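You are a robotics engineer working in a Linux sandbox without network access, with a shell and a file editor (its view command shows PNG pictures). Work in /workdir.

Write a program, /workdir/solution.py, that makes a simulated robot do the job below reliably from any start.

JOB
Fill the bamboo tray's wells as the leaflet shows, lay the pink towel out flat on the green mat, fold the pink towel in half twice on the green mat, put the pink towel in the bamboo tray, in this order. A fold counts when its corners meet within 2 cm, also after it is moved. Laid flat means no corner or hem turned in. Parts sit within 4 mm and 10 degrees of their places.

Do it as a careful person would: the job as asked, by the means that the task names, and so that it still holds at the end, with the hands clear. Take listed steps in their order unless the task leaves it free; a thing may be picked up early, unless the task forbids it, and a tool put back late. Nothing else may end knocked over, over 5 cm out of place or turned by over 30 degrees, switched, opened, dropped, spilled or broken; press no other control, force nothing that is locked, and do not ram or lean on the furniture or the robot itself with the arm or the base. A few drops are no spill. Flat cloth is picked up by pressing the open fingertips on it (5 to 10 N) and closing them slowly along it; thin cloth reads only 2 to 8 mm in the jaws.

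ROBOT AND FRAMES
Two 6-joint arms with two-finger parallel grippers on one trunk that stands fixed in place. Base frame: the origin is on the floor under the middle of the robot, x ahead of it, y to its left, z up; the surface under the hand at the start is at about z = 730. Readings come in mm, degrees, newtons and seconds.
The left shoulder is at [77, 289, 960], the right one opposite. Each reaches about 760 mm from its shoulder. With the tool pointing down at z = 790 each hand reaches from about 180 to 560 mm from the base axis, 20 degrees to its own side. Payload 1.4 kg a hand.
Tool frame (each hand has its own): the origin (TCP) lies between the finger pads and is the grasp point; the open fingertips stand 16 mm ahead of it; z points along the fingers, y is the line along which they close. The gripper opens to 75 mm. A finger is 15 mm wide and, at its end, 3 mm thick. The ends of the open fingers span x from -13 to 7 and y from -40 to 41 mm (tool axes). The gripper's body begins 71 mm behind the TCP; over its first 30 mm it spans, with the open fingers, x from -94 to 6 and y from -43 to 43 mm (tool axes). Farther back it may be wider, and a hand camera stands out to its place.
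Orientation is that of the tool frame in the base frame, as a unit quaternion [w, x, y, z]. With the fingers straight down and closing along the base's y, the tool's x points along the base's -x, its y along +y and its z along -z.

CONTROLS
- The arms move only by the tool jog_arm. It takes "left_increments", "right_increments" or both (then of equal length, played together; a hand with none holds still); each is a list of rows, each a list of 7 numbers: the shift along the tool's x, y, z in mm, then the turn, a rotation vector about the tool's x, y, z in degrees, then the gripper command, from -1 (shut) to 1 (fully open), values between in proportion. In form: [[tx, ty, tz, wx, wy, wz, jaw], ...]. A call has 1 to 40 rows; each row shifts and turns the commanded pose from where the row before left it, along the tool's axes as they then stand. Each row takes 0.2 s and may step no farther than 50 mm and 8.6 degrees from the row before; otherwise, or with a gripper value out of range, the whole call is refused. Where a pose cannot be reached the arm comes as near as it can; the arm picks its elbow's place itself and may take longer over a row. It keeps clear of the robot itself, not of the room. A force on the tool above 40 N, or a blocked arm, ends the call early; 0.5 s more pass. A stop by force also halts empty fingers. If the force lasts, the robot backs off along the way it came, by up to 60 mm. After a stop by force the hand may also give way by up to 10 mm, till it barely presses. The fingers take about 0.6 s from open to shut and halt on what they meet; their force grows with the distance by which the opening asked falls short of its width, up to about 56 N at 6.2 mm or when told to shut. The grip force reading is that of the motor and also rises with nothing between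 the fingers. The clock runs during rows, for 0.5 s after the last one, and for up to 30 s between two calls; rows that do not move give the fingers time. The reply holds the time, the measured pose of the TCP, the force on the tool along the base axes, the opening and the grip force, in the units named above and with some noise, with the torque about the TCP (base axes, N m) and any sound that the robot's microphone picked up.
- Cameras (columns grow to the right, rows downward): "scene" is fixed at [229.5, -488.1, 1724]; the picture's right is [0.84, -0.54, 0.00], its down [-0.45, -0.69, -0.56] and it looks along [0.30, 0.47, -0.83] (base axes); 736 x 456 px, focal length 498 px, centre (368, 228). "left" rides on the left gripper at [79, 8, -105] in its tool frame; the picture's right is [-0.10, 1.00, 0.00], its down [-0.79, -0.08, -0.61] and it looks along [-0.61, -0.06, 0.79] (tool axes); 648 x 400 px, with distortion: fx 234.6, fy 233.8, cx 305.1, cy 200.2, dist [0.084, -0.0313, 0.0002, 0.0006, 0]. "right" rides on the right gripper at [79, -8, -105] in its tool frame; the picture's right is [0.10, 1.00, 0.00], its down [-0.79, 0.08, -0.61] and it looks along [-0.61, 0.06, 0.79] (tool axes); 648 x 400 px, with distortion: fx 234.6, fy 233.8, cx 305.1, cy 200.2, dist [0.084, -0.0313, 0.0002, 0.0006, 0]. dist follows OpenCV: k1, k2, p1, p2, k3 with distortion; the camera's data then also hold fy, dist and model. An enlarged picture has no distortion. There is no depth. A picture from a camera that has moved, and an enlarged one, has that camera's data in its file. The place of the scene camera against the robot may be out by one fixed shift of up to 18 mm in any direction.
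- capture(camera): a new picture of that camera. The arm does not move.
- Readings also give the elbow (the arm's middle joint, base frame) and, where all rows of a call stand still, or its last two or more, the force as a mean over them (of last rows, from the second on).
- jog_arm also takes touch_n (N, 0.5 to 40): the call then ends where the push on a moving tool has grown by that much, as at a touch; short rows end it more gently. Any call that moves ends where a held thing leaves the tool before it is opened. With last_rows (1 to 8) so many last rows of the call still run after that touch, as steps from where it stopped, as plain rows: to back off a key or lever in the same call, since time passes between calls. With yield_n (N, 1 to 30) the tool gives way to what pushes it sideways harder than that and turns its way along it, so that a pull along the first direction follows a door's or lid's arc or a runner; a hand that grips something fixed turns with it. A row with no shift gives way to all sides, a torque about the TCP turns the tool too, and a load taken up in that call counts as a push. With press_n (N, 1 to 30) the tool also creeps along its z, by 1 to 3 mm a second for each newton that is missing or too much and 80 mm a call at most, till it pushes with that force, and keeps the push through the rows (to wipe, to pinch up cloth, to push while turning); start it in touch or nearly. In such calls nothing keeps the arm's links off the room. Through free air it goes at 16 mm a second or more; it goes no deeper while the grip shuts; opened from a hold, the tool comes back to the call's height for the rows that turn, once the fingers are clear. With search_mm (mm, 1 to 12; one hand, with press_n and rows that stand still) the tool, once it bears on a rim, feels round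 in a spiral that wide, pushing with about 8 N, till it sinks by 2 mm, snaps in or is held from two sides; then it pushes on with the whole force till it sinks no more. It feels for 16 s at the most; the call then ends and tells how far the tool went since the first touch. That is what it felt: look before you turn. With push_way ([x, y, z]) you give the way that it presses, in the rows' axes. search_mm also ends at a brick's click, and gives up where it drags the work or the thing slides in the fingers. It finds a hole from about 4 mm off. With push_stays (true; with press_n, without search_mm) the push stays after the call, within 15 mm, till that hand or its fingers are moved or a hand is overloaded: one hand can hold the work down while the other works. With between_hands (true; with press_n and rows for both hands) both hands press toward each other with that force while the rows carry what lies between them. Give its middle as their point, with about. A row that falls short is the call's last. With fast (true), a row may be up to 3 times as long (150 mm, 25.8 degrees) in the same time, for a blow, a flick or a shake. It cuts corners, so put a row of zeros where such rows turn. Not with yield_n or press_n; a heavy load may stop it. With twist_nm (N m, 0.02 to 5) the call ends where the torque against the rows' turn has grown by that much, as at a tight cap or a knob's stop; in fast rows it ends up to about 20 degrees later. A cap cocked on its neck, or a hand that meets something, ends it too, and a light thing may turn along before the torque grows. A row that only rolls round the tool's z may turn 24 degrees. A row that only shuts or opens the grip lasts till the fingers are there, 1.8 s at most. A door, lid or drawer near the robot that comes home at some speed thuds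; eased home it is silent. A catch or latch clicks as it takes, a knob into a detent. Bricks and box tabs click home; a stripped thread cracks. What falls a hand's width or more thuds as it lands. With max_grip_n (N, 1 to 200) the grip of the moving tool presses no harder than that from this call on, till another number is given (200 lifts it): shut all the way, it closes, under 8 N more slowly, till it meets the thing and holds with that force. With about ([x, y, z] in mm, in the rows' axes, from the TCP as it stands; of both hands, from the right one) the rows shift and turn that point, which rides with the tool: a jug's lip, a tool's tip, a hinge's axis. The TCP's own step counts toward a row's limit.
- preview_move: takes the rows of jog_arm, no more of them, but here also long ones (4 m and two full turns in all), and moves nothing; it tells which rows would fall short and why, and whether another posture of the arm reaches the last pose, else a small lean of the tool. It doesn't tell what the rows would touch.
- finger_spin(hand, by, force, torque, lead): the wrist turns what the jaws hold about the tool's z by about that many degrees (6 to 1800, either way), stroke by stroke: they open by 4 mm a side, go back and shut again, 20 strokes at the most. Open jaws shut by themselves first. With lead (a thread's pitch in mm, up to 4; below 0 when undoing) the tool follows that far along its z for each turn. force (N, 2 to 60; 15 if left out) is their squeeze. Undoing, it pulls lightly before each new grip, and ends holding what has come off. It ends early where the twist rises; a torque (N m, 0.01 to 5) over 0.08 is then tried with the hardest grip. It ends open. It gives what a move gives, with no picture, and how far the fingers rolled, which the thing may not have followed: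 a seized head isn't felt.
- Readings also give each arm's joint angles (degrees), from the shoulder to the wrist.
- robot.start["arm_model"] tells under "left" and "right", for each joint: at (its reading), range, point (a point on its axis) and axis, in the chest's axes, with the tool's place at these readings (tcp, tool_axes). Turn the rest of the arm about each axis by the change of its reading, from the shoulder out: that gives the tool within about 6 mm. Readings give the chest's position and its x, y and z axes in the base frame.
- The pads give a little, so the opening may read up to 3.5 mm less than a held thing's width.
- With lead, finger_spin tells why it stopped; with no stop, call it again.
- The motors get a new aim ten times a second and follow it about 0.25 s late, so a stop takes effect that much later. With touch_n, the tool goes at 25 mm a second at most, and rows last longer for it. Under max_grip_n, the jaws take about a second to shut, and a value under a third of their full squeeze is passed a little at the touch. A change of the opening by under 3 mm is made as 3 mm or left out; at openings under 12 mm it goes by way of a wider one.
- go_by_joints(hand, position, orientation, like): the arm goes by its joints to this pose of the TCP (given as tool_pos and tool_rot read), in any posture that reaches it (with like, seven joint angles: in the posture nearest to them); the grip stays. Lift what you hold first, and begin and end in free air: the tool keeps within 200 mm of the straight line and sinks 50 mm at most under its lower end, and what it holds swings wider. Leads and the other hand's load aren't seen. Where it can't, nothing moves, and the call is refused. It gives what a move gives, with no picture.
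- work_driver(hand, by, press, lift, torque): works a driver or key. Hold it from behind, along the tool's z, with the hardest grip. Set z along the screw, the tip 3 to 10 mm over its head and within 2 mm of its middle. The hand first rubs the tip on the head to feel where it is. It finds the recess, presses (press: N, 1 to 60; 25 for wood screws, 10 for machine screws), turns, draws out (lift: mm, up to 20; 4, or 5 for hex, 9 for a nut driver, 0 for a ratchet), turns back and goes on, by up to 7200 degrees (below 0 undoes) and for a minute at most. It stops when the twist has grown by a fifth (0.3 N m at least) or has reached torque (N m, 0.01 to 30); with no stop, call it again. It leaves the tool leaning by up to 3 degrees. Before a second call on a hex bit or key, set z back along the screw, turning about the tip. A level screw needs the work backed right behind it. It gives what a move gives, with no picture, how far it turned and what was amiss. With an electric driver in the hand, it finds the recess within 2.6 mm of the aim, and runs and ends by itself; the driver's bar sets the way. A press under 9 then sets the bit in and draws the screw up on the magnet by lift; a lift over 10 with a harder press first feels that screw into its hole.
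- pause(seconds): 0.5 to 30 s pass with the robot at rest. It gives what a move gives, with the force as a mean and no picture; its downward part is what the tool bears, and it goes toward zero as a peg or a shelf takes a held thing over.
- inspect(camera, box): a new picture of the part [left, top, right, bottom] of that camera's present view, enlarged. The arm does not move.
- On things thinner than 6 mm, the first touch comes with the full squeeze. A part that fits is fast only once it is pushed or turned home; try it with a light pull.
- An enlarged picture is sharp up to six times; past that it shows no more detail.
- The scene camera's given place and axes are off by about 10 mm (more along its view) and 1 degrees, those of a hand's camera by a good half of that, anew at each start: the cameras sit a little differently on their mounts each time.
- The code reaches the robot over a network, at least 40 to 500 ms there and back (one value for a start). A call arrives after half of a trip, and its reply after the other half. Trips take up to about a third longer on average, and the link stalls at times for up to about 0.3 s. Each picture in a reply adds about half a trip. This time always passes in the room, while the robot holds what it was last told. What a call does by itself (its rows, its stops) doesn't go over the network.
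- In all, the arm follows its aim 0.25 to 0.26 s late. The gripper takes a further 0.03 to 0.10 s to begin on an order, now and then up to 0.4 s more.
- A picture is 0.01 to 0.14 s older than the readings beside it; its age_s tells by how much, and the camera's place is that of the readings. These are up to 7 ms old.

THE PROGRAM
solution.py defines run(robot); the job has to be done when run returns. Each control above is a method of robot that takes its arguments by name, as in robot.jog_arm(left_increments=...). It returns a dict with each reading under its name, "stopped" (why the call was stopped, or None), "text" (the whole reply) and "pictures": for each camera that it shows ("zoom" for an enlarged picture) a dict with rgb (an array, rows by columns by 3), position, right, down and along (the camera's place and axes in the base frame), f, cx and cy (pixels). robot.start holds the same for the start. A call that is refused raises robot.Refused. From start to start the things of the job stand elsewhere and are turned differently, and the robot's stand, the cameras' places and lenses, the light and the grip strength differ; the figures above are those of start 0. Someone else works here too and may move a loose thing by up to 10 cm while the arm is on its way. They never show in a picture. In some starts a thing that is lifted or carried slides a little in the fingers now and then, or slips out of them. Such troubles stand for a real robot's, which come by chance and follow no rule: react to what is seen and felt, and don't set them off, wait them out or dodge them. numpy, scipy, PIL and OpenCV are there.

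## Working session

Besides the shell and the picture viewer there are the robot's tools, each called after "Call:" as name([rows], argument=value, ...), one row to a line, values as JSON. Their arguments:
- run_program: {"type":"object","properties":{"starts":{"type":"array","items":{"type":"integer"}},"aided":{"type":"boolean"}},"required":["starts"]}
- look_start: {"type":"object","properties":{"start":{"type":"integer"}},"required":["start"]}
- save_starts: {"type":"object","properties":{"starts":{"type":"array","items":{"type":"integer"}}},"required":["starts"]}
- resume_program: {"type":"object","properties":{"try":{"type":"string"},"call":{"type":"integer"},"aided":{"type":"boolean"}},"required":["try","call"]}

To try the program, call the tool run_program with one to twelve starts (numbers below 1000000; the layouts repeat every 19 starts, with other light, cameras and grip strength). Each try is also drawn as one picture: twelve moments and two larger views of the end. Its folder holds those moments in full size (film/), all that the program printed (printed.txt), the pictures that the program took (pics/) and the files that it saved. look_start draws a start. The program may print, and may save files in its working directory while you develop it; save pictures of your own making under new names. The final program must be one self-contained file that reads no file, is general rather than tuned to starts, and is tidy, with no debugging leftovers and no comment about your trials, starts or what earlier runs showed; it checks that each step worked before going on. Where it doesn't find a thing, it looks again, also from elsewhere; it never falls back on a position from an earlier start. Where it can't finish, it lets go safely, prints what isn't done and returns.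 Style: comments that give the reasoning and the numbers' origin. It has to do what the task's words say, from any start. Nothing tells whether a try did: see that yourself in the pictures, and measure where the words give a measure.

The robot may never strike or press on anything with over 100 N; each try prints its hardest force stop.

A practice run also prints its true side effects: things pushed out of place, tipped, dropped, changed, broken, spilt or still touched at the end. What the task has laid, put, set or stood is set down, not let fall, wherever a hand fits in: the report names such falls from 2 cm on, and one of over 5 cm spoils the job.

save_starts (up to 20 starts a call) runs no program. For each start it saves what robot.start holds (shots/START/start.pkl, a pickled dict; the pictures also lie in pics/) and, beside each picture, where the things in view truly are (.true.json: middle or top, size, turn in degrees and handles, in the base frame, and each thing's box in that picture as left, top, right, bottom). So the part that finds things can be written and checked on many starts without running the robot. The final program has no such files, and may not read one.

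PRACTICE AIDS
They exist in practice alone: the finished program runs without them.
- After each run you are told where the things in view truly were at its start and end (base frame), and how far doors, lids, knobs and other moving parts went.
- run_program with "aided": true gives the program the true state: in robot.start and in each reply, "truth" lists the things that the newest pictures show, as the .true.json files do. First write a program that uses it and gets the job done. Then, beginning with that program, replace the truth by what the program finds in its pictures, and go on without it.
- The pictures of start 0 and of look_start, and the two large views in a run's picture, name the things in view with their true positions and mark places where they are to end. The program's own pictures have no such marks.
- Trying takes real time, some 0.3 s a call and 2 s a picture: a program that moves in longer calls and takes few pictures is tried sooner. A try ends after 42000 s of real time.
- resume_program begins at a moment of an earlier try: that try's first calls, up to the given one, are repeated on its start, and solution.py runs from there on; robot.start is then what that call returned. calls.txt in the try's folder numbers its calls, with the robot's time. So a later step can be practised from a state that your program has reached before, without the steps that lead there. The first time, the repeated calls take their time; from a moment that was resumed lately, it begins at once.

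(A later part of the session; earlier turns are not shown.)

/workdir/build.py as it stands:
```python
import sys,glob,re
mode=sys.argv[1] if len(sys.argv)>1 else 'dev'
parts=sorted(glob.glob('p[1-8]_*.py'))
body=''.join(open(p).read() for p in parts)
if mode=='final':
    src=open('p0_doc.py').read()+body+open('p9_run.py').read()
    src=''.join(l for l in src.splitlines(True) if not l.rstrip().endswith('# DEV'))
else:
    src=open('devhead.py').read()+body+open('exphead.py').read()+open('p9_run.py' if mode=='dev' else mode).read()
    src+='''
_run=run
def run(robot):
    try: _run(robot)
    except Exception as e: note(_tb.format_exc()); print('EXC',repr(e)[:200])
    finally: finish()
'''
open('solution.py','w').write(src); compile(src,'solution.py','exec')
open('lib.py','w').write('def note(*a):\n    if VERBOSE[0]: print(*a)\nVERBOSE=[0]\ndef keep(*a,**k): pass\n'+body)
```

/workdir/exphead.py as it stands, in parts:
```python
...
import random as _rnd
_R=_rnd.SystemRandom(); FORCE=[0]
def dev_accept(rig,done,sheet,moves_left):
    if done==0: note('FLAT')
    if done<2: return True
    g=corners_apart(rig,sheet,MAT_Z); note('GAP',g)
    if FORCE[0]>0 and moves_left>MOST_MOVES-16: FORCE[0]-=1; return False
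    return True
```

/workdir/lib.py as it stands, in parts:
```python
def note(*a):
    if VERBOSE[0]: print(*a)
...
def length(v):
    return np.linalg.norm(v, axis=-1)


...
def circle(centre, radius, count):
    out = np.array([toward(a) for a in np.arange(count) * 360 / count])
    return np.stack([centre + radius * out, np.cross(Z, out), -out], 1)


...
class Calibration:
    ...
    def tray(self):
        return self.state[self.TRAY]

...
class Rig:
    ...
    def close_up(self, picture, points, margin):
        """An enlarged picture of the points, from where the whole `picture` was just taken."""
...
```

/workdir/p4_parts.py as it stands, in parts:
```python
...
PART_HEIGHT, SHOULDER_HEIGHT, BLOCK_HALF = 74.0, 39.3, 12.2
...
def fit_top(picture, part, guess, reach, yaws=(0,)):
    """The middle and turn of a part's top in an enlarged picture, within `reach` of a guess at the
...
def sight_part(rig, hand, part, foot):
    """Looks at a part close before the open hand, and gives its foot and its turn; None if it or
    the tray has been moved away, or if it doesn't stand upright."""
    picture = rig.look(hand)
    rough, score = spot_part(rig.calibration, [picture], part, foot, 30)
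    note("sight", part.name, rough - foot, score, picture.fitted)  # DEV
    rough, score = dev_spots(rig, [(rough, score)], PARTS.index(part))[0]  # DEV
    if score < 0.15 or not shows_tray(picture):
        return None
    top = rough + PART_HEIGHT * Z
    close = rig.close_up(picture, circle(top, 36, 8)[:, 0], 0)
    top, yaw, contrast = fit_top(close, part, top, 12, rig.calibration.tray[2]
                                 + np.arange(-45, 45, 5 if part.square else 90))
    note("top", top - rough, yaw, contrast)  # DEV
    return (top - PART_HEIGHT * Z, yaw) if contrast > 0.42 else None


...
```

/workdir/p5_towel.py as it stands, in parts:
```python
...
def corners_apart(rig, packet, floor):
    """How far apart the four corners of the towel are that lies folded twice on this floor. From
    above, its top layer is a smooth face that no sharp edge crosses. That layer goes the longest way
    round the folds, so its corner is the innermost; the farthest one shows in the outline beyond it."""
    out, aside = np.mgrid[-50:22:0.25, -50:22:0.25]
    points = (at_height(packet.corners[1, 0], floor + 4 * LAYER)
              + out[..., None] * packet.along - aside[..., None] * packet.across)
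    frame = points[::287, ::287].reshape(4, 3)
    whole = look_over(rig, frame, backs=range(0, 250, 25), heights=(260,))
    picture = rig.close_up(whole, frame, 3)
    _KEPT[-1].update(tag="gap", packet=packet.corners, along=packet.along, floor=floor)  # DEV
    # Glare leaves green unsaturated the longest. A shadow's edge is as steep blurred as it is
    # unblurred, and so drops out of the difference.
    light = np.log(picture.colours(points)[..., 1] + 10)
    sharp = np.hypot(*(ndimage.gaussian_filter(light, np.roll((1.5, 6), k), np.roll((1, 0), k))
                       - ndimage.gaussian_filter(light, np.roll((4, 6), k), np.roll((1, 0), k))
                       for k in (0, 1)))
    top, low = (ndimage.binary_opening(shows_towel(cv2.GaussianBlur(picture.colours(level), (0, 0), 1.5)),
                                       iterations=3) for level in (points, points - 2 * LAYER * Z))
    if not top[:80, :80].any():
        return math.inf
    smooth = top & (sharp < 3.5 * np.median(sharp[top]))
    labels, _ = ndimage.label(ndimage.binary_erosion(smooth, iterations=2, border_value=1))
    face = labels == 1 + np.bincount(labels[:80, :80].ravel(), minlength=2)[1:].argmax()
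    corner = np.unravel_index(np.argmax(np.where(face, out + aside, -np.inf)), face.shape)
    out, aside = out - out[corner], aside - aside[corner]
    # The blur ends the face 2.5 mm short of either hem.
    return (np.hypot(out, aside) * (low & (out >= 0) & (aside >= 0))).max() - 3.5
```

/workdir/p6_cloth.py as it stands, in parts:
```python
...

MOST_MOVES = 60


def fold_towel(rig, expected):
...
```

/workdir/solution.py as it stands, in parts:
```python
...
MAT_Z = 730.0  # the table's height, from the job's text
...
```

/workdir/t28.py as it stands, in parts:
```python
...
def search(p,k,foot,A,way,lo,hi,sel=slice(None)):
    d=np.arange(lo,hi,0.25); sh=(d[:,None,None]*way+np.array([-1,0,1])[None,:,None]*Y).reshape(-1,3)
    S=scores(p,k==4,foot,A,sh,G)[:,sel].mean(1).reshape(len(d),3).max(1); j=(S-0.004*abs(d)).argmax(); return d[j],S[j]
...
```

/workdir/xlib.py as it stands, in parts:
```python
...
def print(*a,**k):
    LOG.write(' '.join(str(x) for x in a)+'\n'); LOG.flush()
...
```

View /workdir/v/a.png

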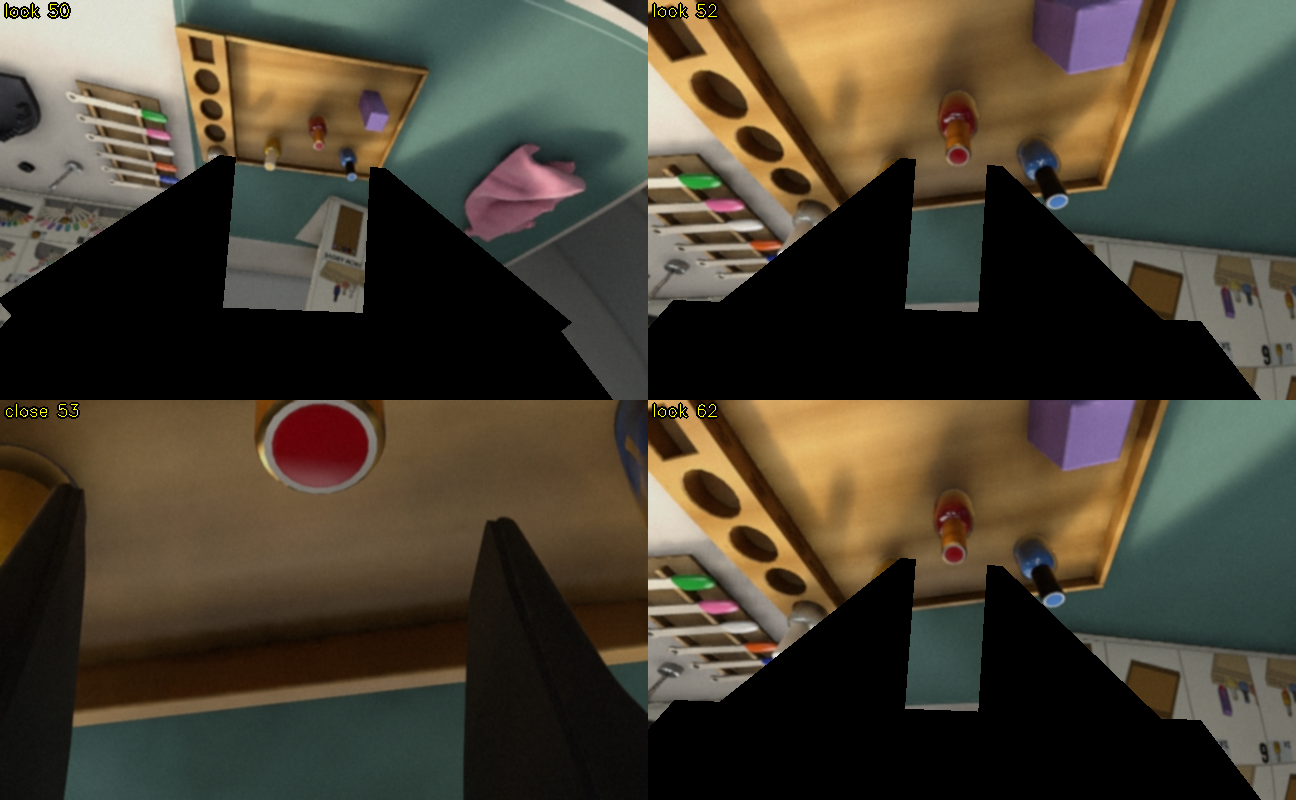

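```bash
cd /workdir && python - <<'E'
s=open('p4_parts.py').read()
a=s.index("    top = rough + PART_HEIGHT * Z\n    close"); b=s.index('    note("top"')
s=s[:a]+'''    # The dot on a cap has the body's colour and may pass for a body that stands farther off, so
    # the top is also sought where the part was seen before.
    yaws = rig.calibration.tray[2] + np.arange(-45, 45, 5 if part.square else 90)
    tops = np.array([rough, foot] if length(rough - foot) > 8 else [rough]) + PART_HEIGHT * Z
    top, yaw, contrast = max((fit_top(rig.close_up(picture, circle(top, 36, 8)[:, 0], 0), part, top, 12, yaws)
                              for top in tops), key=lambda fit: fit[2])
'''+s[b:]
open('p4_parts.py','w').write(s)
E
python - <<'E'
import glob,re
n=0;tot=0
for f in sorted(glob.glob('/workdir/runs/*/log.txt')):
    T=open(f).read()
    if 'HELD gripped' not in T: continue
    n+=1; g=T.count('HELD gripped'); tot+=g; ev=[]
    for l in T.split('\n'):
        m=re.search(r'HELD hover w (\S+) .*true centre-model \[([^\]]*)\] tilt (\S+)',l)
        if m:
            d=[float(x) for x in m.group(2).split()]; t=m.group(3)
            if abs(d[2])>6 or (t!='None' and float(t)>5): ev.append(f'{l.split()[0]} d{d} t{t}')
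        m=re.search(r'follow \[-0. -0. -1.\] (\S+) (\S+)',l)
        if m and float(m.group(1))>6 and float(m.group(2))>0.3: ev.append(f'{l.split()[0]} slid{m.group(1)}')
        if 'left the' in l or 'leaves' in l or 'thud' in l: ev.append(l.split()[0]+' '+l[l.index('[\''):][:70] if "['" in l else '')
    if ev: print(f.split('/')[3],g,ev[:5])
print(n,tot)
E
```

```text
039_start28 3 ['#89 d[-1.5, -0.1, 12.1] t1', '#98 d[-1.4, -0.0, 12.8] t1', '#107 d[-1.5, 0.4, 11.6] t1', '#116 d[-1.1, 0.1, 11.7] t2', '#125 d[-0.2, -0.1, 11.4] t1']
039_start8 10 ['#218 d[4.8, -0.9, -5.4] t11', '#227 d[4.6, -0.2, -6.1] t12', '#236 d[5.4, -0.8, -6.6] t13', '#245 d[4.7, -0.1, -6.9] t14', '#254 d[5.6, -0.8, -8.6] t17']
040_start28 5 ['#162 slid21.2']
040_start4 9 ['#357 slid13.2']
040_start8 5 ['#64 slid8.5', '#76 slid6.8', '#205 slid15.0']
041_start4 1 ['#50 d[-5.0, -0.4, -4.4] t17']
041_start5 1 ['#49 d[-4.0, 0.7, -4.0] t16']
073_start0 5 ['#34 slid15.0', "#207 ['stopped in row 4 (right hand): the held thing left the tool; the com", "#228 ['stopped in row 6 (right hand): the held thing left the tool; the com"]
073_start12 5 ["#319 ['stopped in row 7 (right hand): the held thing left the tool; the com"]
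074_start12 5 ["#193 ['stopped in row 5 (right hand): the held thing left the tool; the com", "#261 ['stopped in row 20 (right hand): the held thing left the tool; the co"]
082_start1 5 ["#207 ['stopped in row 6 (right hand): the held thing left the tool; the com"]
082_start17 5 ["#305 ['stopped in row 7 (right hand): the held thing left the tool; the com"]
082_start8 5 ["#216 ['stopped in row 7 (right hand): the held thing left the tool; the com"]
093_start0 3 ['#63 d[14.5, -0.9, 11.6] t22']
093_start5 5 ['#62 slid13.8', '#66 slid11.8', '#115 slid6.5', "#228 ['stopped in row 5 (right hand): the held thing left the tool; the com", "#229 ['stopped in row 1 (right hand): the held thing left the tool; the com"]
093_start6 5 ['#60 slid16.2']
093_start9 5 ["#230 ['stopped in row 7 (left hand): the held thing left the tool; the comm", "#264 ['stops so far: 1, the hardest at 48 N', 'stopped in row 5 (left hand)"]
094_start10 5 ["#283 ['stopped in row 6 (left hand): the held thing left the tool; the comm", "#284 ['stopped in row 1 (left hand): the held thing left the tool; the comm"]
094_start14 5 ["#215 ['stopped in row 6 (right hand): the held thing left the tool; the com"]
094_start7 5 ['#105 slid11.0', '#105 d[5.4, 1.4, 11.3] t1', '#117 slid13.8', "#261 ['stopped in row 7 (left hand): the held thing left the tool; the comm"]
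095_start19 5 ['#60 slid16.5']
095_start20 5 ["#195 ['stopped in row 6 (left hand): the held thing left the tool; the comm", "#216 ['stopped in row 7 (left hand): the held thing left the tool; the comm"]
095_start21 5 ["#265 ['stopped in row 5 (left hand): the held thing left the tool; the comm", "#266 ['stopped in row 1 (left hand): the held thing left the tool; the comm", "#405 ['stopped in row 6 (left hand): the held thing left the tool; the comm"]
095_start22 6 ['#66 d[24.1, -0.9, 18.3] t27']
095_start27 5 ["#181 ['stopped in row 5 (left hand): the held thing left the tool; the comm"]
095_start30 5 ["#269 ['stopped in row 6 (right hand): the held thing left the tool; the com", "#270 ['stopped in row 1 (right hand): the held thing left the tool; the com"]
095_start33 5 ["#196 ['stopped in row 6 (left hand): the held thing left the tool; the comm"]
101_start38 5 ["#179 ['stopped in row 5 (right hand): the held thing left the tool; the com", "#198 ['stopped in row 7 (left hand): the held thing left the tool; the comm", "#369 ['stopped in row 5 (right hand): the held thing left the tool; the com", "#370 ['stopped in row 1 (right hand): the held thing left the tool; the com", "#390 ['stopped in row 7 (left hand): the held thing left the tool; the comm"]
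101_start39 5 ["#370 ['stopped in row 7 (left hand): the held thing left the tool; the comm", "#511 ['stopped in row 3 (left hand): the held thing left the tool; the comm"]
101_start41 5 ["#512 ['stopped in row 7 (right hand): the held thing left the tool; the com", "#540 ['stopped in row 7 (right hand): the held thing left the tool; the com"]
101_start42 5 ["#49 ['stopped in row 5 (right hand): the held thing left the tool; the com", "#77 ['stopped in row 3 (right hand): the held thing left the tool; the com"]
101_start43 5 ["#235 ['stopped in row 7 (left hand): the held thing left the tool; the comm", "#583 ['stopped in row 2 (left hand): the held thing left the tool; the comm"]
101_start44 5 ["#370 ['stopped in row 7 (left hand): the held thing left the tool; the comm", "#392 ['stopped in row 4 (right hand): the held thing left the tool; the com", "#414 ['stopped in row 5 (left hand): the held thing left the tool; the comm", "#648 ['stopped in row 6 (left hand): the held thing left the tool; the comm"]
101_start47 5 ["#350 ['stopped in row 5 (left hand): the held thing left the tool; the comm", "#413 ['stopped in row 6 (left hand): the held thing left the tool; the comm", "#475 ['stopped in row 4 (left hand): the held thing left the tool; the comm"]
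101_start48 5 ["#198 ['stopped in row 2 (right hand): the held thing left the tool; the com", "#199 ['stopped in row 5 (right hand): the held thing left the tool; the com", "#303 ['stopped in row 7 (left hand): the held thing left the tool; the comm", "#313 ['stopped in row 5 (right hand): the held thing left the tool; the com", "#340 ['stopped in row 7 (right hand): the held thing left the tool; the com"]
101_start49 5 ["#219 ['stopped in row 7 (left hand): the held thing left the tool; the comm", "#229 ['stopped in row 7 (right hand): the held thing left the tool; the com", "#305 ['stopped in row 5 (left hand): the held thing left the tool; the comm"]
102_start45 5 ["#288 ['stopped in row 7 (left hand): the held thing left the tool; the comm", "#448 ['stopped in row 3 (left hand): the held thing left the tool; the comm", "#449 ['stopped in row 1 (left hand): the held thing left the tool; the comm", "#450 ['stopped in row 2 (left hand): the held thing left the tool; the comm"]
102_start47 5 ["#243 ['stopped in row 13 (right hand): the held thing left the tool; the co", "#326 ['stopped in row 6 (right hand): the held thing left the tool; the com", "#406 ['stopped in row 5 (left hand): the held thing left the tool; the comm", "#507 ['stopped in row 5 (left hand): the held thing left the tool; the comm", "#525 ['stopped in row 5 (right hand): the held thing left the tool; the com"]
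102_start48 5 ["#257 ['stopped in row 6 (left hand): the held thing left the tool; the comm", "#258 ['stopped in row 2 (left hand): the held thing left the tool; the comm", "#266 ['stopped in row 7 (right hand): the held thing left the tool; the com", "#356 ['stopped in row 4 (right hand): the held thing left the tool; the com"]
102_start50 5 ["#373 ['stopped in row 4 (left hand): the held thing left the tool; the comm", "#430 ['stopped in row 5 (left hand): the held thing left the tool; the comm", "#486 ['stopped in row 3 (right hand): the held thing left the tool; the com", "#487 ['stopped in row 1 (right hand): the held thing left the tool; the com", "#488 ['stopped in row 1 (right hand): the held thing left the tool; the com"]
102_start51 7 ['#63 slid12.2', "#254 ['heard: thud']", "#296 ['stopped in row 4 (left hand): the held thing left the tool; the comm"]
102_start52 5 ["#304 ['stopped in row 4 (left hand): the held thing left the tool; the comm", "#512 ['stopped in row 6 (left hand): the held thing left the tool; the comm", "#633 ['stopped in row 4 (left hand): the held thing left the tool; the comm", "#634 ['stopped in row 1 (left hand): the held thing left the tool; the comm"]
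102_start53 6 ["#119 ['stopped in row 7 (right hand): the held thing left the tool; the com", "#300 ['stopped in row 6 (left hand): the held thing left the tool; the comm", "#535 ['stopped in row 6 (left hand): the held thing left the tool; the comm"]
102_start54 6 ['#35 slid13.8', "#315 ['stopped in row 7 (left hand): the held thing left the tool; the comm", "#324 ['stopped in row 3 (right hand): the held thing left the tool; the com", "#345 ['stopped in row 5 (left hand): the held thing left the tool; the comm", "#484 ['stopped in row 6 (left hand): the held thing left the tool; the comm"]
102_start55 5 ["#453 ['stopped in row 9 (right hand): the held thing left the tool; the com"]
102_start56 5 ["#256 ['stopped in row 6 (right hand): the held thing left the tool; the com", "#284 ['stopped in row 7 (right hand): the held thing left the tool; the com", "#323 ['stopped in row 6 (left hand): the held thing left the tool; the comm", "#407 ['stopped in row 6 (left hand): the held thing left the tool; the comm", "#614 ['stopped in row 5 (left hand): the held thing left the tool; the comm"]
102_start58 5 ["#431 ['stopped in row 2 (left hand): the held thing left the tool; the comm", "#432 ['stopped in row 2 (left hand): the held thing left the tool; the comm", "#653 ['stopped in row 6 (left hand): the held thing left the tool; the comm"]
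86 419
```

```bash
cd /workdir && python - <<'E'
s=open('p6_cloth.py').read()
s=s.replace("MOST_MOVES = 60\n","MOST_MOVES = 60\nMOST_MOVES = 26  # DEV\n")
open('p6_cloth.py','w').write(s)
s=open('p5_towel.py').read()
s=s.replace("    # The blur ends the face 2.5 mm short","    note(\"GAP\", (np.hypot(out, aside) * (low & (out >= 0) & (aside >= 0))).max() - 3.5)  # DEV\n    # The blur ends the face 2.5 mm short")
open('p5_towel.py','w').write(s)
s=open('exphead.py').read()
s=s.replace("FORCE=[0]","FORCE=[1]").replace("""    g=corners_apart(rig,sheet,MAT_Z); note('GAP',g)
    if FORCE[0]>0 and moves_left>MOST_MOVES-16: FORCE[0]-=1; return False""","""    if FORCE[0]>0 and moves_left>MOST_MOVES-12: FORCE[0]-=1; corners_apart(rig,sheet,MAT_Z); return False""")
open('exphead.py','w').write(s)
E
python build.py final && python -m pyflakes solution.py 2>&1 | head; python build.py dev && python -m pyflakes solution.py 2>&1 | grep -i undefined | head
```

```text
python3.13: No module named pyflakes
```

```bash
cd /workdir && ls && wc -l p*.py solution.py
```

```text
build.py
cm.py
cv.py
dev.py
devhead.py
exp.py
exp_flat1.py
exp_flip.py
exp_hem.py
exp_lay.py
exp_open.py
exp_prev.py
exp_put.py
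exp_put2.py
exphead.py
fit0.py
heaps.pkl
kv.py
last
layouts.pkl
lg
lib.py
montage.py
mv.py
off.py
old_exphead.txt
old_p5.txt
p0_doc.py
p1_base.py
p2_see.py
p3_move.py
p4_parts.py
p5_towel.py
p6_094.txt
p6_095.txt
p6_101.txt
p6_102.txt
p6_103.txt
p6_cloth.py
p9_run.py
pics
poses.pkl
poses13.pkl
ps.py
qs.py
queue.txt
runs
shots
show.py
sol_082_dev.py
solution.py
start0
t1.py
t10.py
t11.py
t12.py
t13.py
t14.py
t15.py
t16.py
t17.py
t18.py
t19.py
t2.py
t20.py
t21.py
t22.py
t23.py
t24.py
t25.py
t26.py
t27.py
t28.py
t29.py
t3.py
t30.py
t31.py
t32.py
t33.py
t34.py
t35.py
t36.py
t37.py
t38.py
t39.py
t4.py
t40.py
t41.py
t42.py
t43.py
t44.py
t45.py
t46.py
t47.py
t48.py
t49.py
t5.py
t50.py
t51.py
t52.py
t53.py
t54.py
t55.py
t56.py
t57.py
t58.py
t59.py
t6.py
t60.py
t61.py
t62.py
t63.py
t64.py
t65.py
t66.py
t67.py
t68.py
t69.py
t7.py
t8.py
t9.py
t_stats.py
tipf.pkl
v
xlib.py
     7 p0_doc.py
   144 p1_base.py
   492 p2_see.py
   381 p3_move.py
   505 p4_parts.py
   236 p5_towel.py
   662 p6_cloth.py
    28 p9_run.py
    14 ps.py
  2649 solution.py
  5118 total
```

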